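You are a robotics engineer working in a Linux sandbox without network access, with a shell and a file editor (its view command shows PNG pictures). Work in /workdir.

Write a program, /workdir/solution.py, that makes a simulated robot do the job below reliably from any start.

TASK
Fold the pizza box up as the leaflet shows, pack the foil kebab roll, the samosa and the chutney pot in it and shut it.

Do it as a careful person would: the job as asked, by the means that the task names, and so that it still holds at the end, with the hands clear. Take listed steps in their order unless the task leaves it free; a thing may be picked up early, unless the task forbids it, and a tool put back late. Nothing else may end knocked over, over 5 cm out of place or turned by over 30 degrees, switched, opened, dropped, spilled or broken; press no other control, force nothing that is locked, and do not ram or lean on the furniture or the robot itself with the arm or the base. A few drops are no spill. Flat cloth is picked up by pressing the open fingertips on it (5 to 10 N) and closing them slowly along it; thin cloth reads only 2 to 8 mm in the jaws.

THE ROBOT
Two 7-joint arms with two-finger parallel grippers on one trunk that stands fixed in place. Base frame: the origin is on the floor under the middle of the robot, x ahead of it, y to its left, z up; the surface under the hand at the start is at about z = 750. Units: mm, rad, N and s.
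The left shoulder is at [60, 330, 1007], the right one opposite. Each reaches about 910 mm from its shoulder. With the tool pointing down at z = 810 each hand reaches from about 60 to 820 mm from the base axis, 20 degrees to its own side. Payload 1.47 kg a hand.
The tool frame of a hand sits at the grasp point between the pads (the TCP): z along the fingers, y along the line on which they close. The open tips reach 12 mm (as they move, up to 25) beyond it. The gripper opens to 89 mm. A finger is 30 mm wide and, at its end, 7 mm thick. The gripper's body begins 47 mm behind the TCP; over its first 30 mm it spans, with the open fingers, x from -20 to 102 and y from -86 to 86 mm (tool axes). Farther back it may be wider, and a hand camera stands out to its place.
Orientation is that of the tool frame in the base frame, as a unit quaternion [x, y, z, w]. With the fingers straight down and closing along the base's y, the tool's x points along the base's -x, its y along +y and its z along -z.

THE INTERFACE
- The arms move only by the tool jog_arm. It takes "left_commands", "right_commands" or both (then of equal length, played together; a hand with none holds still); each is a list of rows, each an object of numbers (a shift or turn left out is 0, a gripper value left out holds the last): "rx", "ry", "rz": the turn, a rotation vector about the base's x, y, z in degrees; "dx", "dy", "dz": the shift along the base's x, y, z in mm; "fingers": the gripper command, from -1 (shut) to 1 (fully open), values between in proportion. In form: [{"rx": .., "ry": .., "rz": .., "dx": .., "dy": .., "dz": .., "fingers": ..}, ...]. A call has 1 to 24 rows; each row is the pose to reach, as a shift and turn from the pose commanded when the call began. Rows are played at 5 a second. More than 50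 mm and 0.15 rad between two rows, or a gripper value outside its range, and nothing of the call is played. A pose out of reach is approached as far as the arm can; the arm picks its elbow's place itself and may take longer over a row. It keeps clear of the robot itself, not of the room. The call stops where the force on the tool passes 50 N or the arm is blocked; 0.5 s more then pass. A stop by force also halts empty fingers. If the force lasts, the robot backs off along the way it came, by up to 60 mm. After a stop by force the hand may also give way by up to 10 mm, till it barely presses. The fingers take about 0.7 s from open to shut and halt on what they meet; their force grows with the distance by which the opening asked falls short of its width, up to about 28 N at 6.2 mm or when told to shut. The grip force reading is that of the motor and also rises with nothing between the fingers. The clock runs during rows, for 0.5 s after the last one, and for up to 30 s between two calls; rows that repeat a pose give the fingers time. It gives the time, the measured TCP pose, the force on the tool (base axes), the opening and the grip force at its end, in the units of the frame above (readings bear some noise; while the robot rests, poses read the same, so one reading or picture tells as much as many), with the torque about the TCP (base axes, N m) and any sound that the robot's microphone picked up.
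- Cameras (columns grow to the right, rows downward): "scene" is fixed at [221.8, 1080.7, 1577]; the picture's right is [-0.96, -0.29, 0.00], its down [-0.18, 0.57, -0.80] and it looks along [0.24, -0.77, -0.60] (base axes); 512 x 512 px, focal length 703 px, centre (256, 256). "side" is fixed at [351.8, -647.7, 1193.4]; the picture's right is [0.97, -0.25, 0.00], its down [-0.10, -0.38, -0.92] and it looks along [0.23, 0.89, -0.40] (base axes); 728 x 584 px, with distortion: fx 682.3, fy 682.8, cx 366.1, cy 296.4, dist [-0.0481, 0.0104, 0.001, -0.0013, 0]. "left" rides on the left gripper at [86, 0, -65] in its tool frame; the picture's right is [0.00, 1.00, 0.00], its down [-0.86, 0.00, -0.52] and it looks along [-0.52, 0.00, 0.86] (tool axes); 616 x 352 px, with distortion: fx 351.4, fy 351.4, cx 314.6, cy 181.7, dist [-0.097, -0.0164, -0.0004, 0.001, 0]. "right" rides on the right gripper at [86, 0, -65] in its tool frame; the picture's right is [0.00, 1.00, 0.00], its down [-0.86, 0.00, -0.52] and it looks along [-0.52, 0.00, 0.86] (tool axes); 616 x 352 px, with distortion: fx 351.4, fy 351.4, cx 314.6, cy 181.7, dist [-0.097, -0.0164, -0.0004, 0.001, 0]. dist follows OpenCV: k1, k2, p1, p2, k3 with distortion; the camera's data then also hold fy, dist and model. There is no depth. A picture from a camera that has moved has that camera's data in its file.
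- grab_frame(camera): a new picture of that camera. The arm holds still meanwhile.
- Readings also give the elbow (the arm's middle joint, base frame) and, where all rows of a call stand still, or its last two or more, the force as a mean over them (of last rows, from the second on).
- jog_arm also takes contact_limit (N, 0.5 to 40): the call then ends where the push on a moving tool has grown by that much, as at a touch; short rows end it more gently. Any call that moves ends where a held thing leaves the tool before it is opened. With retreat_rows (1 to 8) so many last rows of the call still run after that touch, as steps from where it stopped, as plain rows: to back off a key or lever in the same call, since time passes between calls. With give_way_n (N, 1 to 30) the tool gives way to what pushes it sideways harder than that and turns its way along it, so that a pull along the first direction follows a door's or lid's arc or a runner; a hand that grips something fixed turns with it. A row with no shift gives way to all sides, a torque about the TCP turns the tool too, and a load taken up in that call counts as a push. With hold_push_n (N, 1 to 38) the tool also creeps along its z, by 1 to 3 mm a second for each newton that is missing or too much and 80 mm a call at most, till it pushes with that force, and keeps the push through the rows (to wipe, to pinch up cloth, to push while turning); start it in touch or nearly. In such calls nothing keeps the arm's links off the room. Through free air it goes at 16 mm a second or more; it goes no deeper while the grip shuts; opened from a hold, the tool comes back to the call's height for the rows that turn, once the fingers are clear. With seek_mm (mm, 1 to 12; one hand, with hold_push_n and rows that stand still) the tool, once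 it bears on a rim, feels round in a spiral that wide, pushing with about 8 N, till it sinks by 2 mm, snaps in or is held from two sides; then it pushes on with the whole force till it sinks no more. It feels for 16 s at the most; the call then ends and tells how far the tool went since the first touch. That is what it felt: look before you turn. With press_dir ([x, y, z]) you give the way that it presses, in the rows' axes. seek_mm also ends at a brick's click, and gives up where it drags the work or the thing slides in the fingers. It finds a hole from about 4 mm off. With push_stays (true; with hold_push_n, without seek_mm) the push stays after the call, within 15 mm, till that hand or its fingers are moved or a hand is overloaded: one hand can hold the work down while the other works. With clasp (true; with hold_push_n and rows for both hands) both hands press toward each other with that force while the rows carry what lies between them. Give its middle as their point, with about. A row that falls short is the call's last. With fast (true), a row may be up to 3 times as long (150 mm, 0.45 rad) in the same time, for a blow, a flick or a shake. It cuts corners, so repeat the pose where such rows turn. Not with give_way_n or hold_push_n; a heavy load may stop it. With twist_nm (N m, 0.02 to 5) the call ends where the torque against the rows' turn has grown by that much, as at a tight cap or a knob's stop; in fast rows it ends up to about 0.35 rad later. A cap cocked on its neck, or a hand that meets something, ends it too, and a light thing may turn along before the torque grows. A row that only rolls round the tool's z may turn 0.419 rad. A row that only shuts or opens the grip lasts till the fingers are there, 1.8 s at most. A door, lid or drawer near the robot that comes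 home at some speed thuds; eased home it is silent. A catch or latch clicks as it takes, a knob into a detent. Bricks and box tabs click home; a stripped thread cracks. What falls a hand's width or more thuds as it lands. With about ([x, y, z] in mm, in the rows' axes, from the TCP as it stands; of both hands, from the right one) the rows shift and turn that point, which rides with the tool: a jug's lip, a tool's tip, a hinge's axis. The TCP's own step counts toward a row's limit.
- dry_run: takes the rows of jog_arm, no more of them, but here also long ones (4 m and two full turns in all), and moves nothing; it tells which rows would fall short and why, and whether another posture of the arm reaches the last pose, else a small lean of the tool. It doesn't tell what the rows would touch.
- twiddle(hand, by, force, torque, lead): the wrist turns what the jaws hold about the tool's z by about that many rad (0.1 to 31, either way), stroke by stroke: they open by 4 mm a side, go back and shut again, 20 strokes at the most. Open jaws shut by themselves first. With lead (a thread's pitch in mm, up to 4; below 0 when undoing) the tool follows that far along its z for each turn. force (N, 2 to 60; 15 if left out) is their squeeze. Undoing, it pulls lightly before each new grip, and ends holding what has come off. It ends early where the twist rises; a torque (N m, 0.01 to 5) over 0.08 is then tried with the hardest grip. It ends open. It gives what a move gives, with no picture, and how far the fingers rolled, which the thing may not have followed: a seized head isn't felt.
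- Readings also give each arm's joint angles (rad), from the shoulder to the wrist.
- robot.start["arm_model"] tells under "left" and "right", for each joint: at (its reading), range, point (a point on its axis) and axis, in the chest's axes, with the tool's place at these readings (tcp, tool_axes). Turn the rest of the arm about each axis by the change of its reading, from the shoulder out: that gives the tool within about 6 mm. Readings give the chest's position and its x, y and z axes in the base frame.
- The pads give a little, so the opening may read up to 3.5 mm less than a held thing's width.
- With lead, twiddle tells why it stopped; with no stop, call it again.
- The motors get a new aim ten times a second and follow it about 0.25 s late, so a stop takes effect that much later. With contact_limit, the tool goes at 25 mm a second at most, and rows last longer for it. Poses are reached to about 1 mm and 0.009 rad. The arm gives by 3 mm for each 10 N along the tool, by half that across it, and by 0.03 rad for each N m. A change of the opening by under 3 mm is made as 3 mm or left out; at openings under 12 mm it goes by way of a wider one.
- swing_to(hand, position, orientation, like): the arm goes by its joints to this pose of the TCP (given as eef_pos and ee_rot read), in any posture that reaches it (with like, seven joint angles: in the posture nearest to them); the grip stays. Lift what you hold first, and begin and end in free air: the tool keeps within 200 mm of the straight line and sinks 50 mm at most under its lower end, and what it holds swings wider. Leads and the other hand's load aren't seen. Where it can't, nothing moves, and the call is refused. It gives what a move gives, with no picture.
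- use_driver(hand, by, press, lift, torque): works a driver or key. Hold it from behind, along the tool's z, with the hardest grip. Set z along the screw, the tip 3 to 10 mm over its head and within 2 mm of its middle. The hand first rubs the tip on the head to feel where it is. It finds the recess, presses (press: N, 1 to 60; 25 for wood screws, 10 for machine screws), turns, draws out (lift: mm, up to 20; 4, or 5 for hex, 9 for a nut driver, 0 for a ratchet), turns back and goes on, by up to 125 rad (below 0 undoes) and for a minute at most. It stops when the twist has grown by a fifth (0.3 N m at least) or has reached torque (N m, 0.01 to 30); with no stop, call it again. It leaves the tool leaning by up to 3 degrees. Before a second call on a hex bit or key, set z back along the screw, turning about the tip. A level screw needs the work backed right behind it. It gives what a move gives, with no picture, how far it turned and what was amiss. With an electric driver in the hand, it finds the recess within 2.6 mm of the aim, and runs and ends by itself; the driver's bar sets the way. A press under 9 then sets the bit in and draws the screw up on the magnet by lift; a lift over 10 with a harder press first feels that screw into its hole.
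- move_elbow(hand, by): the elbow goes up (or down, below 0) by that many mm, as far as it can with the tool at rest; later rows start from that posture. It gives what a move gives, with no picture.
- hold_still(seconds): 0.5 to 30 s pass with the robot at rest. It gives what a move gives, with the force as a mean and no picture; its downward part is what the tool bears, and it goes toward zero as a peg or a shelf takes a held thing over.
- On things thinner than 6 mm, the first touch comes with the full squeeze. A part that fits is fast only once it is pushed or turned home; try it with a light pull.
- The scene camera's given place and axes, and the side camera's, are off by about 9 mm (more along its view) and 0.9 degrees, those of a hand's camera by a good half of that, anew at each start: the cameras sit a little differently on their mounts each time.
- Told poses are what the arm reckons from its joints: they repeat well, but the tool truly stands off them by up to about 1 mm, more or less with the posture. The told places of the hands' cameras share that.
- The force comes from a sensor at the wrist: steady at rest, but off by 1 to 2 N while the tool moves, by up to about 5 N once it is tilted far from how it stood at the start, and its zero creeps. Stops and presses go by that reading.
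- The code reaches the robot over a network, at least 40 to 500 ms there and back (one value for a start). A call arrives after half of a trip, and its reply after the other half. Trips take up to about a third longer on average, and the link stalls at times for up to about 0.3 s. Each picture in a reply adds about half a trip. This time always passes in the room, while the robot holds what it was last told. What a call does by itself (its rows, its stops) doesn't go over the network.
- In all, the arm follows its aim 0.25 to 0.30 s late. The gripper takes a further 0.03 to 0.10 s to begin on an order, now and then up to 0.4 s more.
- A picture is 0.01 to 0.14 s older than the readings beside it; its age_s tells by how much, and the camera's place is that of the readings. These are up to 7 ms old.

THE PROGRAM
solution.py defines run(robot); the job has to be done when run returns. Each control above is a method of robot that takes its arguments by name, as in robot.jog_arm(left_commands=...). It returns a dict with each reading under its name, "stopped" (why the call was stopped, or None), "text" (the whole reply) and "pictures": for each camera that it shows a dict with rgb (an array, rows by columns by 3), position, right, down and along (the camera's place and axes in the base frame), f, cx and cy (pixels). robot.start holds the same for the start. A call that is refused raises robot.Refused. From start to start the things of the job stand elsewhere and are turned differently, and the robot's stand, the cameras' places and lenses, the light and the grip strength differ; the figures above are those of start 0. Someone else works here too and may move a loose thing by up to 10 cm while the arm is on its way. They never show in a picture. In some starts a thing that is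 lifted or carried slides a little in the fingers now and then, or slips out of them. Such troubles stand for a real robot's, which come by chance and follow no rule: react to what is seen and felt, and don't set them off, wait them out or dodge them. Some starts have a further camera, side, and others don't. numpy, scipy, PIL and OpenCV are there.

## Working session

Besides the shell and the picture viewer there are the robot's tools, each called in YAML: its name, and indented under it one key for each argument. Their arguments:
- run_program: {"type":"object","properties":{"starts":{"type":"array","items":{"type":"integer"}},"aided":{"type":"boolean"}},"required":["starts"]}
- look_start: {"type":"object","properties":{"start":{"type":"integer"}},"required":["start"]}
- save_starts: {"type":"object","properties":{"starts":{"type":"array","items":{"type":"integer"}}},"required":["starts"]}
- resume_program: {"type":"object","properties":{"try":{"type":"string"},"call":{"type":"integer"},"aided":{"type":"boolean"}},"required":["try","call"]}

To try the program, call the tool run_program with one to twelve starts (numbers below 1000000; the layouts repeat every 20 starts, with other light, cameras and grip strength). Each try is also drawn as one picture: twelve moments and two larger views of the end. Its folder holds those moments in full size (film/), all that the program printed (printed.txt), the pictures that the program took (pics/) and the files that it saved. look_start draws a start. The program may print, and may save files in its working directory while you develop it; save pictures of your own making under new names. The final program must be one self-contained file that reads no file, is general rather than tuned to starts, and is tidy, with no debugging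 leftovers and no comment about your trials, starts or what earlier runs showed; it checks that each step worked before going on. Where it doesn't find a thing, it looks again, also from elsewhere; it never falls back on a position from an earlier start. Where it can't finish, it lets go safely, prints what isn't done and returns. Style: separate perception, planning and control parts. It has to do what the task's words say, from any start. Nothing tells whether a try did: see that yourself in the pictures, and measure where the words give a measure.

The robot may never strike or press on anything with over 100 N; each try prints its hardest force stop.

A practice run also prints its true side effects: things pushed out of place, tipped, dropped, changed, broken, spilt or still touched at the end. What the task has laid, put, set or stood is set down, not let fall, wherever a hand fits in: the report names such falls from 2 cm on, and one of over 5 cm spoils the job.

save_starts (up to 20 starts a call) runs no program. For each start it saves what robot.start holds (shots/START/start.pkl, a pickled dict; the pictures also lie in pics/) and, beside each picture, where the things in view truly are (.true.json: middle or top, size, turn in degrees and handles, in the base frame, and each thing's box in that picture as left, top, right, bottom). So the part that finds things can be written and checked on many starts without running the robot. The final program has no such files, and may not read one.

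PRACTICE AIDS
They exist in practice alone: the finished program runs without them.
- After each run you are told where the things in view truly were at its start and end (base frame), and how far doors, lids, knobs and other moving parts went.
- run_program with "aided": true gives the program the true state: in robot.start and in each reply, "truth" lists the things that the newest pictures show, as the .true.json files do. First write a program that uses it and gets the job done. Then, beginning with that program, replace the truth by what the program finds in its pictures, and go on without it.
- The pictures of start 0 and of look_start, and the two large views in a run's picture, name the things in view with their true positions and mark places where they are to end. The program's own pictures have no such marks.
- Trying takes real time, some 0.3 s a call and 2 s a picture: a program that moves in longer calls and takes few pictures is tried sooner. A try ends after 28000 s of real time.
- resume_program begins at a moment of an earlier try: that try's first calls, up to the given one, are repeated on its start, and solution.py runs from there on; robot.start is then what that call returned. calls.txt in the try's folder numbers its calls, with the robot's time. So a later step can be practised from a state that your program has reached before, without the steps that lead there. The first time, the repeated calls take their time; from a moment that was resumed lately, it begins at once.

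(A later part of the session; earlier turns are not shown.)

```bash
cd /workdir; cat src/55_skills.py
```

```text
class Finger:
    """A shut hand at work on the box, in a frame with x along its heading and z up from the table."""

    def __init__(self, rig, box, origin):
        self.rig, self.box, self.spot, self.hand = rig, box, origin, origin.hand
        self.origin, self.tool = origin.pose(box)
        self.frame = turn(UP, box.yaw + origin.heading)
        self.zero = np.zeros(3)

    @property
    def tip(self):
        return (self.rig.pose(self.hand)[0] - self.origin) @ self.frame

    @property
    def aim(self):
        return (self.rig.aim[self.hand][0] - self.origin) @ self.frame

    @property
    def force(self):
        return (self.rig.force(self.hand) - self.zero) @ self.frame

    def pose_at(self, point):
        return self.origin + self.frame @ point, self.tool

    def go(self, *points, step=40):
        self.rig.move(self.hand, *map(self.pose_at, points), step=step)

    def lower(self, point):
        """Come down on a point from above, and take the force there for zero."""
        self.rig.lower(self.hand, self.pose_at(point))
        self.zero = self.rig.force(self.hand)

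    def loading(self, force, angle):
        """The shift that brings the push on the end of a flap at this angle to the given force."""
        along = vec(cos(angle), 0, sin(angle))
        return -along * (force - self.force @ along) / 2.2 + Y * self.force[1] / 3

    def prise(self, end, radius, angles):
        """Lift a flat flap by friction on its end, so that it stays up a little, and get under it.

        Gives where the flap's end and the table were felt, less where they were expected.
        """
        self.go((end + 6, 0, -1), step=2)
        for _ in range(3):
            if self.force[2] > 2 or self.tip[2] < -1:
                break
            self.go(self.aim - 1.5 * UP)
        floor = self.tip[2] if self.force[2] > 2 else 0.7      # beyond the table's edge, none is felt
        light = self.aim + UP * (floor - self.tip[2] + max(0, self.force[2]) / 3.3 + 0.4)
        self.go(light, (end - 3, 0, light[2]), step=2)
        for _ in range(4):
            if self.force[0] > 14:
                break
            shift = self.loading(18, 0)
            sink = 0.33 * (self.frame @ shift) @ self.rig.outward(self.hand)
            self.go(self.aim + shift + UP * (sink + (self.force[2] - 2) / 3), step=3)
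        felt = self.tip[0]
        if abs(felt - end) > 7:
            raise Setback("the flap's end was not where it was seen")

        def push(angle):
            """The higher the flap's end, the less of a push it takes, and the sooner it snaps through."""
            return np.interp(angle, (12, 37), (22, 12))

        def arc_to(angle, force):
            now = np.degrees(np.arcsin(np.clip((self.tip[2] - floor) / radius, 0, 1)))
            unweight = UP * max(0, self.force[2]) / 3 * (now < 2)
            arc = radius * vec(cos(angle) - cos(now), 0, sin(angle) - sin(now))
            return self.aim + arc + self.loading(force, now) + unweight

        self.go(arc_to(5, push(5)), step=3.5)
        for _ in range(5):
            if not 4 < self.force[0] < push(5) - 1:
                break
            self.go(self.aim + 1.5 * self.loading(push(5) + 1, 5), step=2)
        for angle in angles:
            self.go(arc_to(angle, push(angle)), step=3.5)
            if self.force[0] < 4 and angle < 25:
                raise Setback("the finger slipped off the flap's end")
            if self.force[0] < push(angle) / 2 and angle >= 25:
                break
        self.go(arc_to(17, 4), step=5)
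        self.go((felt + 5, 0, self.tip[2]), (felt + 5, 0, floor + 1.5), (felt - 4, 0, floor + 1.5), step=6)
        return vec(felt - end, 0, floor)

    def reach_under(self, end):
        """Get under the end of a flap that has been lifted before."""
        self.go((end + 6, 0, 1.5), (end - 4, 0, 1.5), step=4)
        return np.zeros(3)

    def push_up(self, crease, length):
        """From under a flap's end, push it most of the way up; gives the force that this takes."""
        self.go(*(crease + vec(length * cos(a) + 1.5 * sin(a) - 4, 0, length * (sin(a) - sin(14)) + 1.5)
                  for a in (30, 45, 60)), step=5)
        return self.force[0]

    def push_over(self, crease, length, over, lean):
        """With the hand leaning back, fold a flap on to an angle, dwell there and ease it back."""
        hinge, radius = crease + UP * CARD / 2, length - 7
        self.origin, self.tool = replace(self.spot, lean=lean).pose(self.box)

        def behind(angle):
            return hinge + turn(-Y, angle) @ vec(radius, 0, -CARD / 2)

        if over < 110:
            self.go(behind(over) - 3 * UP, step=9)
            self.go(behind(75) - 3 * UP, behind(45), behind(45) + 10 * X, step=7)
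            return
        self.go(behind(90) - 3 * UP, *map(behind, (105, 120, 135)), step=9)
        for _ in range(14):
            arm = self.tip - hinge
            angle = bearing(arm[0], arm[2]) + 1.4
            if norm(self.force) > 24 or angle > over - 1:
                break
            along, _, onward = turn(-Y, angle).T
            outward = np.clip(self.force @ along / 3 + (radius - np.hypot(arm[0], arm[2])) / 2, -2, 2)
            ahead = np.clip(1.1 * (over - angle), 2, 5.5)
            self.go(self.aim + onward * ahead + along * outward + Y * self.force[1] / 3, step=3)
        self.rig.wait(2.5)
        self.go(*map(behind, (135, 120, 105)), step=8)
        self.go(behind(90), behind(75), step=2.5)
        self.go(crease + vec(18, 0, length + 15))

    def stand_front_up(self, crease):
        """From under the inner wall's end, raise the front wall and tip the inner wall over it."""
        radius = FRONT_LENGTH - 6
        for angle in (16, 24, 33, 43, 55, 68, 82):
            if angle > 16:
                wanted = np.interp(angle, (20, 45, 70), (4.5, 3.5, 3))
                radius += np.clip(0.6 * (self.force[0] - wanted), -2, 3) * cos(angle)
            self.go(crease + vec(radius * cos(angle), 0, radius * sin(angle) - 13), step=6)
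        self.go(*(crease + vec(-2 - 42 * sin(a), 0, 56 + 42 * cos(a)) for a in (30, 45, 60, 75)), step=6)
        if self.force[2] < 1.5:
            raise Setback("the front wall did not come up with the finger")


class WallRoller:
    """The right hand rolling the inner wall over the ears and working its tabs into their slots."""

    HAND = "right"

    def __init__(self, rig, box, zero):
        self.rig, self.box, self.zero = rig, box, zero

    def jaws(self, outer, inner, height, step=5, higher=0.0):
        """Put the fingertips' faces at two values of the box's y, at wish the inner one higher."""
        gap = np.hypot(inner - outer, higher)
        axes = turn(self.box.axes[:, 0], bearing(inner - outer, higher)) @ pointing_down(self.box.yaw)
        middle = self.box.at((0, (outer + inner) / 2, height + higher / 2))
        self.rig.move(self.HAND, (tcp_for(middle, axes, gap), axes), step=step, gap=gap)

    def relax(self, down):
        """Give way to the forces on the shut jaws, but for a push down."""
        position, axes = self.rig.aim[self.HAND]
        give = (self.rig.force(self.HAND) - self.zero - down * UP) / (4, 4, 3)
        self.rig.play({self.HAND: [(position + give, axes)]}, 0)

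    def rock(self, angles, finger, down):
        """Tilt the shut jaws, angle by angle, about the tip of the outer (-1) or inner (1) finger."""
        for angle in angles:
            position, axes = self.rig.aim[self.HAND]
            pivot = position + 25 * axes[:, 2] + finger * self.box.axes[:, 1] * self.rig.gap(self.HAND) / 2
            tilt = turn(self.box.axes[:, 0], angle)
            self.rig.play({self.HAND: [(pivot + tilt @ (position - pivot), tilt @ axes)]}, 0)
            self.relax(down)

    def roll_to(self, angle, outer):
        inner = -90 + 38 * sin(angle) - 1.5 * cos(angle)
        self.jaws(outer, inner, 56 + 38 * cos(angle) + 1.5 * sin(angle) - (6.4 if angle > 110 else 0))

    def straddle(self):
        """With one finger on the inner wall, open the other behind the front wall."""
        self.jaws(-56.5, -56.5, 68, 40)
        self.jaws(-80, -56.5, 68, 40)
        self.jaws(-104, -54, 66, 40)
        self.roll_to(90, -104)
        self.roll_to(105, -102)

    def catch(self):
        """Straddle a wall that has been rolled before and has sprung back, and push it upright."""
        self.jaws(-146, -66, HOVER - 50, 40)
        self.jaws(-146, -66, 36, 12)
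        self.jaws(-99, -25, 36)
        if norm(self.rig.force(self.HAND) - self.zero) > 9:
            raise Setback("the front wall would not come upright")
        self.jaws(-99, -27, 42, higher=24)
        self.jaws(-99, -54, 46, higher=17)
        self.jaws(-99, -54, 44)

    def roll(self):
        """Close the jaws on both walls, bearing the inner one down."""
        for angle, outer in ((120, -99), (135, -98.5), (150, -98), (165, -98), (175, -98)):
            self.roll_to(angle, outer)
        self.rig.set_gap(self.HAND, 0)
        if not 5 < self.rig.gap(self.HAND) < 27:
            raise Setback("the inner wall did not roll over")

    def latch(self):
        """Rock the tabs over the base and back until both have clicked home."""
        clicks = self.rig.clicks
        for _ in range(3):
            self.relax(2)
        for _ in range(3):
            self.rock((4, 4, 4, -4, -4, -4), -1, 2)
            self.rig.wait(2)
            self.rock((-4, -4, -4, 4, 4, 4), 1, 6)
            if self.rig.clicks >= clicks + 2:
                break

    def press_home(self):
        """Let go and press the wall's top down with a finger; gives the height at which it ends."""
        self.rig.set_gap(self.HAND, 25)
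        self.rig.shift(self.HAND, 50 * UP)
        self.rig.set_gap(self.HAND, 0)
        finger = Finger(self.rig, self.box, Spot(self.HAND, (0, -90, 0), 0))
        finger.lower((0, 0, 62))
        for _ in range(8):
            finger.go(finger.aim - 3.5 * UP)
            if finger.force[2] > 29:
                break
        height = finger.tip[2]
        finger.go((0, 0, 70), step=10)
        return height


class FoodHandler:
    """One hand taking a food up with a light squeeze, carrying it and setting it down."""

    FIRM, EMPTY = 2.0, 0.4      # the squeezes above which a hold is firm, and under which there is none
    BEAR = 3.5                  # the push on a food's top with which it is slid

    def __init__(self, rig, hand, kind):
        self.rig, self.hand, self.kind = rig, hand, kind
        self.holds = list(kind.holds)

    def tighten(self):
        """Close the jaws until the hold is firm, but no farther than the food bears."""
        while self.holds and self.rig.squeeze(self.hand) < self.FIRM:
            self.rig.set_gap(self.hand, self.holds.pop(0))
        if self.rig.squeeze(self.hand) < self.EMPTY:
            self.rig.laden = False
            raise Setback(f"the {self.kind.name} is not in the fingers")

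    def pick(self, take):
        rig, hand, wide = self.rig, self.hand, self.kind.wide
        rig.move(hand, take.pose(wide, back=55), gap=wide)
        rig.move(hand, take.pose(wide, back=5), step=6, contact_limit=4)
        rig.move(hand, take.pose(self.kind.grip), gap=self.kind.grip + 10)
        rig.set_gap(hand, self.holds.pop(0))
        self.tighten()
        rig.laden = True
        self.carry(take, 12, back=3, step=6)

    def carry(self, grip, lift, back=0.0, **options):
        """Move with the food, taking a firmer hold wherever it shifts in the fingers."""
        for _ in range(5):
            try:
                self.rig.move(self.hand, grip.pose(self.kind.grip, lift, back), **options)
                return self.tighten()
            except Slip:
                self.rig.wait(0.5)
                self.tighten()
        raise Setback(f"the {self.kind.name} keeps slipping")

    def carry_along(self, grips, height):
        """Carry the food over the places of these grips."""
        for grip in grips:
            back = 0 if grip is grips[-1] else 15
            self.carry(grip, height + back * grip.axes[2, 2], back, step=25)

    def set_down(self, put):
        """Lower the food until it bears, let go and draw the hand out."""
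        rig, hand = self.rig, self.hand
        self.carry(put, 16, step=12, contact_limit=4)
        zero = rig.force(hand)
        rig.laden = False
        for lift in np.arange(13.5, -2, -2.5):
            rig.move(hand, put.pose(self.kind.grip, lift))
            if (rig.force(hand) - zero)[2] > 1.8:
                break
        rig.set_gap(hand, self.kind.width + 12)
        rig.move(hand, put.pose(self.kind.grip, lift, back=40), step=12)
        rig.move(hand, put.hover(self.kind.grip))

    def slide(self, press, shift):
        """Slide the food over what it lies on, with the shut fingertips on its top."""
        rig, hand = self.rig, self.hand
        rig.lower(hand, press.pose(0, FOOD_HEIGHT + 6))
        zero = rig.force(hand)

        def lack():
            return self.BEAR - (rig.force(hand) - zero)[2]

        for _ in range(12):
            if lack() < 1:
                break
            rig.shift(hand, -1.5 * UP)
        count = int(norm(shift) / 7) + 1
        for _ in range(count):
            rig.shift(hand, shift / count - UP * np.clip(lack() / 3.3, -1.5, 1), step=4)
            if norm(rig.force(hand) - zero) > 2 * self.BEAR:
                break
        rig.shift(hand, 40 * UP, step=10)
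```

```bash
cd /workdir; cat src/50_control.py src/52_watch.py
```

```text
# ======================================================================================
# Control
# ======================================================================================

class Rig:
    """The two arms: their readings, their commanded poses and the plain moves."""

    MOST_ROWS, MOST_TURN = 24, 0.13
    CLEAR = TABLE + 190
    PARKING = {"left": vec(330, 330, 1080), "right": vec(330, -270, 1080)}

    def __init__(self, robot):
        self.robot = robot
        self.reading = robot.start
        self.arms = {hand: Arm(hand, robot.start) for hand in HANDS}
        self.aim = {hand: self.pose(hand) for hand in HANDS}
        self.pressing = {}
        self.clicks = 0
        self.laden = False

    def pose(self, hand):
        return vec(*self.reading[f"{hand}_eef_pos"]), Rotation.from_quat(self.reading[f"{hand}_ee_rot"]).as_matrix()

    def force(self, hand):
        return vec(*self.reading[f"{hand}_ft_force"])

    def gap(self, hand):
        return self.reading[f"{hand}_finger_gap"]

    def squeeze(self, hand):
        return self.reading[f"{hand}_gripper_force"]

    def joints(self, hand):
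        return vec(*self.reading[f"{hand}_joint angles"])

    def outward(self, hand):
        """The level way from the shoulder. As the joints give, a push down skids this way, and the reverse."""
        return unit((self.aim[hand][0] - self.arms[hand].shoulder) * [1, 1, 0])

    def call(self, control, **arguments):
        try:
            return getattr(self.robot, control)(**arguments)
        except self.robot.Refused as refusal:
            raise OutOfReach(f"{control} was refused: {refusal}") from None

    def act(self, control, **arguments):
        self.reading = self.call(control, **arguments)
        self.clicks += self.reading["text"].count("click")

    def wait(self, seconds):
        self.act("hold_still", seconds=seconds)

    def picture(self, hand):
        return self.call("grab_frame", camera=hand)["pictures"][hand]

    def play(self, rows, gap=None, **options):
        """Play {hand: [pose, ...]}, one pose a row."""
        done, total = 0, len(next(iter(rows.values())))
        while done < total:
            part = {hand: poses[done:done + self.MOST_ROWS] for hand, poses in rows.items()}
            commands = {f"{hand}_commands": [self.row(hand, pose, gap) for pose in poses]
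                        for hand, poses in part.items()}
            self.act("jog_arm", **commands, **options)
            stopped, short = self.reading["stopped"], "out of reach" in self.reading["text"]
            for hand, poses in part.items():
                self.aim[hand] = self.pose(hand) if stopped or short else poses[-1]
                if short and norm(self.pose(hand)[0] - poses[-1][0]) > 10:
                    raise OutOfReach(f"the {hand} hand fell short of its aim")
            if not stopped:
                done += self.MOST_ROWS
            elif "left the tool" in stopped and not self.laden:
                hand, poses = next(iter(part.items()))
                done += int(np.argmin([norm(pose[0] - self.aim[hand][0]) for pose in poses]))
            else:
                self.pressing.clear()
                self.aim = {hand: self.pose(hand) for hand in HANDS}
                raise (Slip if "left the tool" in stopped else OutOfReach if "blocked" in stopped else Setback)(stopped)

    def row(self, hand, pose, gap):
        position, axes = self.aim[hand]
        values = np.r_[pose[0] - position, np.degrees(turn_between(axes, pose[1]))]
        row = dict(zip(("dx", "dy", "dz", "rx", "ry", "rz"), map(float, values)))
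        if gap is not None:
            row["fingers"] = float(np.clip(2 * gap / OPEN - 1, -1, 1))
        return row

    def move_both(self, paths, step=40, gap=None, **options):
        """Go straight from pose to pose along {hand: [pose, ...]}, at most step mm a row."""
        rows = {hand: [] for hand in paths}
        last = {hand: self.aim[hand] for hand in paths}
        for stage in zip(*paths.values()):
            legs = {hand: (pose[0] - last[hand][0], turn_between(last[hand][1], pose[1]))
                    for hand, pose in zip(paths, stage)}
            count = int(max(max(norm(shift) / step, norm(spin) / self.MOST_TURN) for shift, spin in legs.values())) + 1
            for hand, (shift, spin) in legs.items():
                position, axes = last[hand]
                rows[hand] += [(position + shift * k, Rotation.from_rotvec(spin * k).as_matrix() @ axes)
                               for k in np.arange(1, count + 1) / count]
                last[hand] = rows[hand][-1]
        self.play(rows, gap, **options)

    def move(self, hand, *poses, step=40, gap=None, **options):
        self.move_both({hand: poses}, step, gap, **options)

    def lower(self, hand, pose):
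        """Come down on a pose ever more slowly, and stop at any touch over the last stretch."""
        position, axes = pose
        top, near, close = ((position + UP * min(self.aim[hand][0][2] - position[2], height), axes)
                            for height in (np.inf, 90, 32))
        self.move(hand, top, near)
        self.move(hand, close, step=15, contact_limit=7)
        self.move(hand, pose, step=2.5, contact_limit=6)

    def shift(self, hand, by, step=40, gap=None):
        position, axes = self.aim[hand]
        self.move(hand, (position + by, axes), step=step, gap=gap)

    def set_gap(self, hand, gap):
        self.play({hand: [self.aim[hand]]}, gap)

    def grip_card(self, hand):
        self.set_gap(hand, 0)
        if not 1.2 < self.gap(hand) < 6:
            raise Setback("the card is not in the fingers")

    def let_go(self, hand):
        """Unless the jaws are shut on nothing, open them until they are well clear of what they hold."""
        touching = self.gap(hand) > 1.2
        while touching and self.gap(hand) < OPEN - 4:
            before, touching = self.gap(hand), self.squeeze(hand) > 1
            self.set_gap(hand, before + 14)
            touching = touching and self.gap(hand) > before + 5

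    def rise(self, hand, height, gap=None):
        if self.aim[hand][0][2] < height - 1:
            self.shift(hand, UP * (height - self.aim[hand][0][2]), gap=gap)

    def swing(self, hand, pose):
        """Go by the joints to a pose, arriving in a posture with room to work."""
        joints = self.arms[hand].posture(*pose)
        if joints is None:
            raise OutOfReach(f"the {hand} hand cannot reach {pose[0].round()}")
        self.act("swing_to", hand=hand, position=pose[0].tolist(), like=joints.tolist(),
                 orientation=Rotation.from_matrix(pose[1]).as_quat().tolist())
        self.aim[hand] = self.pose(hand)
        if self.reading["stopped"]:
            raise Setback(self.reading["stopped"])

    def park(self, hand):
        if norm(self.aim[hand][0] - self.PARKING[hand]) > 20:
            self.rise(hand, self.CLEAR)
            self.swing(hand, (self.PARKING[hand], pointing_down(90 * SIDE[hand])))

    def bring(self, poses):
        """Bring the given hands to their poses in free air, and park a hand that has none."""
        for hand in HANDS:
            self.rise(hand, self.CLEAR)
        if max(map(self.gap, HANDS)) > 1:
            self.play({hand: [self.aim[hand]] for hand in HANDS}, 0)
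        for hand in HANDS:
            if hand not in poses or len(poses) > 1:
                self.park(hand)
        for hand, pose in poses.items():
            self.swing(hand, pose)

    def pin(self, hand, force, brace):
        """Press down with the fingertips and keep pressing while the other hand works."""
        push, outward = brace - UP, self.outward(hand)
        aside = np.cross(UP, outward) * SIDE[hand]
        # The arm is softer along its reach than across it: the way to press is not that of the push.
        way = unit(-UP + outward * (0.72 * push @ outward - 0.45) + aside * (1.6 * push @ aside - 0.08))
        try:
            self.play({hand: [self.aim[hand]] * 10}, hold_push_n=float(min(38, force * push @ way)),
                      push_stays=True, press_dir=way.tolist())
        except OutOfReach:
            if force < 30:
                raise
            return self.pin(hand, 0.88 * force, brace)      # stretched far out, the arm gives too much
        self.pressing[hand] = way

    def unpin(self, hand):
        way = self.pressing.pop(hand, None)
        if way is not None:
            position, axes = self.aim[hand]
            self.move(hand, (position - way * 34, axes), (position - way * 34 + UP * 14, axes), step=7.5)
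            self.aim[hand] = self.pose(hand)



class Watch:
    """What is known of the box, the foods and the table, and the looks that keep it up to date."""

    # For the left and the right hand: the TCP's x, y and z, the heading and the lean.
    LOOKOUTS = (((310, 230, 1120, 160, 0), (310, -190, 1120, -160, 0)),
                ((640, 200, 1090, 0, -25), (640, -110, 1090, 0, -25)),
                ((520, 330, 1090, 90, 0), (520, -230, 1090, -90, 0)))
    FOOD_AREA = (300, -420), (900, 520)
    SURE, LIKE = 0.62, 0.3     # the least share of outline on edges, and the least score of a food

    def __init__(self, rig):
        self.rig = rig
        self.cameras = {}
        self.box = Box()
        self.loose = []         # the creases whose angles are read from the pictures
        self.foods = {}
        self.table = None

    def shot(self, hand, picture=None):
        other = OTHER[hand]
        arm = self.rig.arms[other].spheres(self.rig.joints(other))
        return hand, picture or self.rig.picture(hand), self.rig.gap(hand), arm

    def view(self, hand, picture, gap, other_arm):
        return View(picture, self.cameras[hand], gap, other_arm)

    def views(self, *hands):
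        return [self.view(*self.shot(hand)) for hand in hands]

    def look_round(self):
        shots = []
        for hand in HANDS:
            self.rig.rise(hand, self.rig.CLEAR)
        self.rig.play({hand: [self.rig.aim[hand]] for hand in HANDS}, 0)
        for pair in self.LOOKOUTS:
            for hand, (*position, heading, lean) in zip(HANDS, pair):
                self.rig.swing(hand, (vec(*position), pointing_down(heading, lean)))
            shots += [self.shot(hand) for hand in HANDS]
        return shots

    def survey(self):
        """Find the flat blank, trim the cameras on it, and chart the foods and the table."""
        shots = [self.shot(hand) for hand in HANDS] + self.look_round()
        self.cameras = {hand: Camera(white_of([shot[1] for shot in shots if shot[0] == hand])) for hand in HANDS}
        views = [self.view(*shot) for shot in shots]
        self.box, sureness = fit_box(views, search_box(views, Box()), calibrate=True, spans=(16, 12, 8, 5, 3, 3))
        if sureness < 0.75:
            raise Setback("the blank was not found")
        self.chart(views)

    def chart(self, views):
        found = [find_food(kind, views, *self.FOOD_AREA, 2.5) for kind in KINDS]
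        self.foods.update({food.kind.name: food for food in found if food.score > self.LIKE})
        self.table = Table(views, self.box, [food for food in self.foods.values() if not food.lies_in(self.box)])

    def find_again(self):
        """Look from all round for the box and the foods."""
        views = [self.view(*shot) for shot in self.look_round()]
        self.follow(views, doubt=self.loose)
        self.chart(views)

    def follow(self, views, doubt=()):
        """Fit the box to new views, reading afresh the creases in doubt; gives how far it has moved."""
        box, sureness = fit_box(views, self.box, self.loose)
        if sureness < self.SURE:
            other = fit_box(views, search_box(views, self.box), self.loose)
            box, sureness = max((box, sureness), other, key=lambda fit: sum(view.match(fit[0]) for view in views))
        if doubt:
            for name in doubt:
                box = box.folded({name: read_fold(views, box, name)})
            box, sureness = fit_box(views, box, self.loose)
        if sureness < self.SURE - 0.15:
            raise Setback("the box was not made out")
        moved, self.box = box.apart(self.box), box
        return moved

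    def expect(self, folds):
        self.box = self.box.folded(folds)
        self.loose += [name for name in folds if name not in self.loose]

    def lock(self, folds):
        self.box = self.box.folded(folds)
        self.loose = [name for name in self.loose if name not in folds]

    def spot_food(self, kind, views, near, radius):
        """The food, if the views show it within the radius of a point."""
        food = find_food(kind, views, near[:2] - radius, near[:2] + radius, 1.5, self.table)
        if food.score < self.LIKE:
            return None
        self.foods[kind.name] = food
        return food
```

```bash
cd /workdir; cat src/40_planning.py
```

```text
# ======================================================================================
# Planning
# ======================================================================================

HOVER, FOOD_HOVER = 170.0, 150.0      # the fingertips' heights for looks at the box and at a food
NO_SHIFT = np.zeros((1, 3))


@dataclass
class Spot:
    """A place for a hand's fingertips in the box's frame; edge picks a side of the blade."""
    hand: str
    tip: tuple
    heading: float
    lean: float = 0.0
    edge: float = 0.0

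    def pose(self, box, gap=0.0):
        axes = pointing_down(box.yaw + self.heading, self.lean)
        return tcp_for(box.at(self.tip), axes, gap, self.edge), axes

    def at_height(self, height):
        return replace(self, tip=(*self.tip[:2], height))


def pin_spot(hand, x, y, lean=25):
    """Where a hand pins the card down, leaning to its own side to leave the other hand room."""
    return Spot(hand, (x, y, CARD), 90 * SIDE[hand], lean, BLADE)


@dataclass
class Fold:
    """A flap that one hand folds, at a place along its crease, while the other pins the card.

    The pin pushes toward the flap by `brace` of its force. Card springs back, so the flap is
    folded to `over` in order to stay at about `rest`; that hand then leans away from the pin.
    """
    name: str
    along: float
    pin: Spot
    brace: float
    over: float
    rest: float
    lean: float = 0.0

    @property
    def panel(self):
        return PANELS[self.name]

    @property
    def crease(self):
        outward = np.abs(self.panel.outward)
        return self.panel.crease * outward + (X + Y - outward) * self.along

    def spot(self, outward, height=0.0):
        tip = self.crease + outward * self.panel.outward + height * UP
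        return Spot(OTHER[self.pin.hand], tip, bearing(*self.panel.outward[:2]), edge=-BLADE)

    def pairs(self):
        """Where the two hands are together: over the card, at the flap's end, and with the flap folded over."""
        length = self.panel.length
        start, end = self.spot(length + 6), self.spot((length - 7) * cos(self.over), (length - 7) * sin(self.over))
        return [(self.pin.at_height(HOVER), start.at_height(HOVER)), (self.pin, start),
                (self.pin, replace(end, lean=self.lean))]


def side_fold(side, hand):
    """The fold of a side wall while this hand pins the base."""
    return Fold(f"{side} side", -5 * SIDE[hand], pin_spot(hand, 40 * SIDE[side], 5 * SIDE[hand]), 0.27, 159, 93, 10)


# The wings are left leaning outward: pressing on the side walls, they are what keeps the lid shut.
LID_FLAPS = (Fold("right wing", 260, pin_spot("right", -15, 245), 0.28, 98, 49),
             Fold("flap", 0, pin_spot("right", 0, 225), 0.28, 168, 100),
             Fold("left wing", 260, pin_spot("right", 15, 245), 0.28, 98, 49))
END_PINS = {"back": pin_spot("right", 0, -30, 20), "front": pin_spot("left", 0, 20, 18)}
FRONT = Fold("front wall", 0, END_PINS["front"], 0.2, 90, 90)
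FAR_PIN = pin_spot("left", 0, 60, 22)      # leaves room for wide open jaws at the front
FRONT_PANELS, FRONT_LENGTH = ("front wall", "wall top", "inner wall"), 111.0
LID_PIN = pin_spot("right", -20, 10, 8)
LID_LENGTH = FLAP_HINGE - LID_HINGE
# Stretches of the lid's way over: the back wall's fold, the lid's, and the fingers' place along the lid.
# As the lid comes upright they bear down along it, which keeps the loose tray from sliding.
SHUTTING = (((38, 0, 140), (50, 0, 140), (60, 0, 140), (67, 2, 139), (74, 4, 138)),
            ((80, 7, 137), (86, 11, 136), (91, 16, 135.5), (94, 23, 135.5)),
            ((93, 33, 135.5), (92, 45, 135.5)),
            ((91, 58, 135.5), (90, 70, 135.5), (90, 79, 135.5)))
CLASP_END = SHUTTING[-1][-1]


def ear_spot(side, end, angle, clear=0.0):
    """Where a finger stands against the outer face of an ear that is turned by this angle."""
    along, outward = vec(-sin(angle), cos(angle)), vec(cos(angle), sin(angle))
    x, y = vec(94, EAR_HINGE) + 34 * along + (np.abs(outward) @ (14, BLADE) + CARD / 2 + clear) * outward
    sx, sy = -SIDE[side], 1 if end == "back" else -1
    return Spot(OTHER[END_PINS[end].hand], (sx * x, sy * y, 20), 90 * sy)


def wall_spot(side, height=20.0):
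    """Where the left hand grips a side wall."""
    return Spot("left", (-SIDE[side] * SIDE_HINGE, 0, height), -90)


def lid_point(back, lid, along, under):
    """A point along the lid and off its inner face, in the box's frame."""
    hinge = vec(0, END_HINGE + (LID_HINGE - END_HINGE) * cos(back), CARD / 2 + (LID_HINGE - END_HINGE) * sin(back))
    return hinge + turn(X, back + lid) @ vec(0, along, under)


def wing_spot(back, out=0.0, off=0.0):
    """Where the left hand holds the right wing as the back wall stands at this angle."""
    lean = back - 38
    tip = lid_point(back, 0, 95, 20.5) + out * X - off * pointing_down(-90, lean)[:, 2]
    return Spot("left", tip + 86 * X, -90, lean)


def clasp_spot(hand, back, lid, along, half_width=85.5, lift=0.0):
    """Where a finger bears on its wing from outside: the left hand's on the far one."""
    tip = lid_point(back, lid, along, 15) + vec(SIDE[hand] * half_width, 0, lift)
    return Spot(hand, tip, 0 if hand == "left" else 180, 12, -BLADE)


# The outermost places of the two hands together in each stage of the work.
TRAY_WORK = [(FRONT.pin, FRONT.spot(FRONT_LENGTH + 6)),
             *((pin, ear_spot(side, end, angle, 8))
               for side in HANDS for end, pin in END_PINS.items() for angle in (-60, 30))]
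LID_WORK = [*(pair for fold in LID_FLAPS for pair in fold.pairs()), (LID_PIN, wing_spot(0)), (LID_PIN, wing_spot(76))]
CLASP_WORK = [tuple(clasp_spot(hand, *place) for hand in HANDS)
              for place in ((26, 0, 140, 128, 70), SHUTTING[1][-1], (*CLASP_END, 105))]


def over(value, limit, scale):
    return np.maximum(0, (value - limit) / scale) ** 2


@dataclass
class Grip:
    """A hand's hold on a food: the point on the table under the grip, and the tool's axes."""
    hand: str
    point: np.ndarray
    axes: np.ndarray

    def pose(self, gap, lift=0.0, back=0.0):
        """The pose with the lower finger just over the table, lifted, and drawn back along the fingers."""
        low = 3.5 + np.abs(self.axes[2, :2]) @ (BLADE, gap / 2 + 7)
        middle = self.point + UP * (FOOD_HEIGHT / 2 + lift)
        tip = middle + self.axes[:, 2] * ((low - FOOD_HEIGHT / 2) / self.axes[2, 2] - back)
        return tcp_for(tip, self.axes, gap), self.axes

    def hover(self, gap):
        return self.pose(gap, lift=FOOD_HOVER - 55, back=55)


def solid(box, foods):
    """A search tree of points on the box and on the foods, and of all that lies under them."""
    points = np.vstack([box.cloud(), *(food.cloud() for food in foods)])
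    layers = [points[points[:, 2] - drop > TABLE + 8] - drop * UP for drop in range(0, 240, 8)]
    return cKDTree(np.unique(np.round(np.vstack(layers) / 4), axis=0) * 4)


class Planner:
    """Chooses where on the table the box is worked on, and how the foods are gripped."""

    # The least distances between the middles of the two arms' links: upper arm (0), forearm (1), wrist (2).
    APART = {(0, 2): 184, (2, 0): 184, (1, 2): 128, (2, 1): 128, (2, 2): 98}

    def __init__(self, arms, table, shunned=()):
        self.arms, self.table = arms, table
        self.shunned = shunned      # places of the box at which an arm did not get to its work

    def free(self, points):
        return self.table.chart.read(self.table.to_things, points)

    def stretch(self, hand, position, axes):
        """The cost of a tool pose at the edge of the arm's reach or close to an arm's foot."""
        away = position - 247 * axes[:, 2] - self.arms[hand].shoulder
        axial = away @ axes[:, 2]
        wrist = np.hypot(axial, np.sqrt((away ** 2).sum(-1) - axial ** 2) - 76)
        cost = over(wrist, 580, 40) + over(wrist, 625, 4) + over(-wrist, -210, 20)
        for part, arm in itertools.product((vec(110, 0, -76), vec(0, 0, -150)), self.arms.values()):
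            cost += over(-np.linalg.norm((position + axes @ part - arm.shoulder)[..., :2], axis=-1), -165, 20)
        return cost

    def card_cost(self, box, shifts=NO_SHIFT):
        """The cost of the box, moved by each of the shifts, touching things or leaving the table."""
        points = box.cloud()[::3]
        free = self.free(points[points[:, 2] < TABLE + 60] + shifts[:, None]).min(1)
        nearest = box.at(PANELS["base"].corners)[:, 0].min() + shifts[:, 0]
        return over(-free, -18, 7) + over(-free, -6, 1) + over(self.table.edge + 12, nearest, 5)

    def place_cost(self, box, work, shifts=NO_SHIFT):
        """The cost of doing the work with the box moved by each of the shifts, but for the arms' postures."""
        cost = self.card_cost(box, shifts) + (box.yaw / 30) ** 2 + over(box.x + shifts[:, 0], self.table.edge + 110, 50)
        for place in self.shunned:
            cost += over(-np.linalg.norm(box.origin + shifts - place.origin, axis=1), -45, 12)
        reach, crowd, overhang = [], [], [0 * cost]
        for spot in itertools.chain(*work):
            position, axes = spot.pose(box)
            reach.append(self.stretch(spot.hand, position + shifts, axes))
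            if spot.tip[2] < 45:
                crowd.append(over(-self.free(position + 24 * axes[:, 2] + shifts), -38, 8))
                camera = position + axes @ vec(92, 0, -62) + shifts
                overhang.append(over(-self.table.chart.read(self.table.to_clutter, camera), -80, 80))
        return cost + np.max(reach, 0) + np.max(crowd + [0 * cost], 0) + np.sum(overhang, 0)

    def pair_cost(self, box, pair):
        """The cost of both hands at their spots at once: joints near their ends, arms near each other."""
        arms = [self.arms[spot.hand] for spot in pair]
        postures = [arm.posture(*spot.pose(box)) for arm, spot in zip(arms, pair)]
        if any(joints is None for joints in postures):
            return 30
        first, second = map(Arm.links, arms, postures)
        apart = min(cdist(first[a], second[b]).min() - least for (a, b), least in self.APART.items())
        return over(-apart, 0, 5) + over(-min(map(Arm.room, arms, postures)), -0.3, 0.1)

    def cost(self, box, work):
        return self.place_cost(box, work)[0] + max(self.pair_cost(box, pair) for pair in work)

    def place(self, box, work):
        """The box at the best place for some work; where it is, if that is nearly as good."""
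        shifts, yaws = block(self.table.edge + np.arange(100, 220, 8), np.arange(-260, 300, 8), [0]), range(0, 25, 4)
        places = np.vstack([shifts + (0, 0, yaw) for yaw in yaws])
        bounds = np.hstack([self.place_cost(replace(box, x=0, y=0, yaw=yaw), work, shifts) for yaw in yaws])
        best, least = box, self.cost(box, work) - 0.6
        for _ in range(30):
            if bounds.min() >= least:
                break
            place = places[bounds.argmin()]
            moved = Box(*place, box.folds)
            cost = self.cost(moved, work)
            if cost < least:
                best, least = moved, cost
            bounds[np.linalg.norm((places - place) * [1, 1, 5], axis=1) < 22] = np.inf
        return best

    def first_fold(self, box):
        """The side that is best folded where the blank lies, and the hands for it; after a mishap, the next best."""
        folds = sorted((side_fold(side, hand) for side in HANDS for hand in HANDS),
                       key=lambda fold: self.cost(box, fold.pairs()) + 1.5 * (fold.name == "right side"))
        return folds[len(self.shunned) % len(folds)]

    def route(self, box, goal):
        """Places of the box on a way to the goal that keeps it clear of the things."""
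        start, end = vec(box.x, box.y, box.yaw), vec(goal.x, goal.y, goal.yaw)

        def way(via):
            return [Box(*place, box.folds) for a, b in ((start, via), (via, end)) for place in np.linspace(a, b, 6)[1:]]

        def cost(via):
            near = sum(self.card_cost(place)[0] for place in way(via))
            return near + 0.02 * (norm((via - start) * [1, 1, 4]) + norm((end - via) * [1, 1, 4]))

        vias = [start + (end - start) * shares + aside
                for shares in block((0, 0.5, 1), (0, 0.5, 1), (0, 0.5, 1)) for aside in (0, 40 * Y)]
        return way(min(vias, key=cost))

    def grip_cost(self, grip, gap, obstacles, lift=0.0):
        position, axes = grip.pose(gap, lift)
        points = position + hand_points(gap) @ axes.T
        clearance = obstacles.query(points, distance_upper_bound=20)[0].min()
        clutter = self.table.chart.read(self.table.to_clutter, points).min()
        return (self.stretch(grip.hand, position, axes) / 3 + over(-clearance, -12, 4) + over(-clutter, -25, 20)
                + (axes[2, 1] / 0.22) ** 2 + (axes[2, 0] / 0.6) ** 2)

    def joint_cost(self, hand, poses):
        """The cost of joints near their ends as an arm goes from pose to pose without a change of posture."""
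        arm = self.arms[hand]
        postures = [arm.posture(*poses[0])]
        for pose in poses[1:]:
            postures.append(None if postures[-1] is None else arm.solve(*pose, postures[0][2]))
        if postures[-1] is None or np.abs(np.diff(postures, axis=0)).max() > 2.6:
            return 30
        return over(-min(map(arm.room, postures)), -0.35, 0.15)

    def grips(self, food, lean_step=4):
        """The ways to grip a food, with the hand upright or leaning toward the robot."""
        for hand, heading in itertools.product(HANDS, food.yaw + np.arange(0, 360, food.kind.grip_step)):
            across = turn(UP, heading)[:, 1]
            spread = (food.outline() - food.centre) @ across
            point = food.centre + across * (spread.min() + spread.max()) / 2
            yield Grip(hand, point, pointing_down(heading))
            for lean, way in itertools.product(range(lean_step, 33, lean_step), (X, food.centre - self.arms[hand].shoulder)):
                yield Grip(hand, point, turn(np.cross(way, UP), lean) @ pointing_down(heading))

    def berth(self, kind, box, others):
        """The food's own place in the box, or the nearest one that the others leave free."""
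        shifts = block(np.arange(-80, 81, 5), np.arange(-80, 81, 5), [0])
        places = [Food(kind, box.at(vec(*kind.berth, CARD) + shift), box.yaw + 90) for shift in shifts]
        taken = cKDTree(np.vstack([box.points("rim", ["base"])["base"], *(other.cloud() for other in others)])[:, :2])

        def cost(place):
            room = taken.query(place.spine()[:, :2])[0].min() - kind.width / 2
            return over(-room, -14, 4) + norm(box.local(place.centre)[:2] - kind.berth) / 25

        return min((place for place in places if place.lies_in(box)), key=cost).centre

    def carriage(self, take, put, box):
        """The points over which a food is carried round the raised lid, and how high."""
        cloud = box.cloud()

        def height(way):
            path = np.vstack([np.linspace(a, b, 16) for a, b in zip(way, way[1:])])
            return cloud[cKDTree(path[:, :2]).query(cloud[:, :2])[0] < 60, 2].max() - TABLE + 18

        beside = [box.at((x, box.local(put.point)[1], 0)) for x in (-185, 185)]
        ways = [(take.point, via, put.point) for via in ((take.point + put.point) / 2, *beside)]
        way = min(ways, key=lambda way: height(way) + 0.05 * (norm(way[1] - way[0]) + norm(way[2] - way[1])))
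        return [replace(take, point=way[0]), replace(take, point=way[1]), put], max(height(way), WALL + 21)

    def transfer(self, food, box, others, like=None):
        """The grip with which to take a food, and the one in which that sets it down in the box."""
        kind, obstacles = food.kind, solid(box, others)

        def take_cost(grip):
            changed = like is not None and (grip.hand != like.hand or norm(turn_between(grip.axes, like.axes)) > 0.28)
            return self.grip_cost(grip, kind.wide, obstacles) + 2 * changed

        takes = sorted(((take_cost(grip), grip) for grip in self.grips(food)), key=lambda pair: pair[0])
        turns = wrap(box.yaw + 90 - food.yaw + np.arange(0, 360, 180 if kind.period == 180 else 30))
        berth = self.berth(kind, box, others)
        plans = []
        for (cost, take), angle in itertools.product(takes[:80], turns[np.abs(turns) <= 120]):
            spin = turn(UP, angle)
            put = Grip(take.hand, berth + spin @ (take.point - food.centre), spin @ take.axes)
            plans.append((cost + self.grip_cost(put, kind.width + 12, obstacles) + (angle / 110) ** 2, take, put))
        best, least = None, 30
        for cost, take, put in sorted(plans, key=lambda plan: plan[0]):
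            if cost >= least:
                break
            cost += self.joint_cost(take.hand, [take.hover(kind.wide), take.pose(kind.wide),
                                                put.pose(kind.width, WALL + 21), put.pose(kind.width)])
            if cost < least:
                best, least = (take, put), cost
        if best is None:
            raise Setback(f"there is no way to grip the {kind.name}")
        return best

    def slide(self, food, box, others):
        """For a food that is hard to grip: a fingertip's hold on its top, and the shift to a better place."""
        obstacles = solid(box, others)

        def ease(place):
            return min(self.grip_cost(grip, food.kind.wide, obstacles) for grip in self.grips(place, 8))

        def room(place):
            spine = place.spine() + 15 * UP
            nearest = np.minimum(obstacles.query(spine)[0], self.table.chart.read(self.table.to_clutter, spine))
            return nearest.min() - food.kind.width / 2

        best, least = None, ease(food) - 2.5
        for length, heading in itertools.product((20, 35, 50), range(0, 360, 30)):
            shift = length * turn(UP, heading)[:, 0]
            way = [replace(food, centre=food.centre + shift * k) for k in np.linspace(0.2, 1, 5)]
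            if least > length / 50 and min(map(room, way)) > min(room(food) - 1, 8):
                cost = ease(way[-1]) + length / 50
                if cost < least:
                    best, least = shift, cost
        if best is None:
            return None

        def press_cost(grip):
            ends = [grip, replace(grip, point=grip.point + best)]
            return (max(self.grip_cost(end, 0, obstacles, FOOD_HEIGHT) for end in ends)
                    + self.joint_cost(grip.hand, [grip.hover(0), *(end.pose(0, FOOD_HEIGHT) for end in ends)]))

        return min((replace(grip, point=food.centre) for grip in self.grips(food, 8)), key=press_cost), best
```

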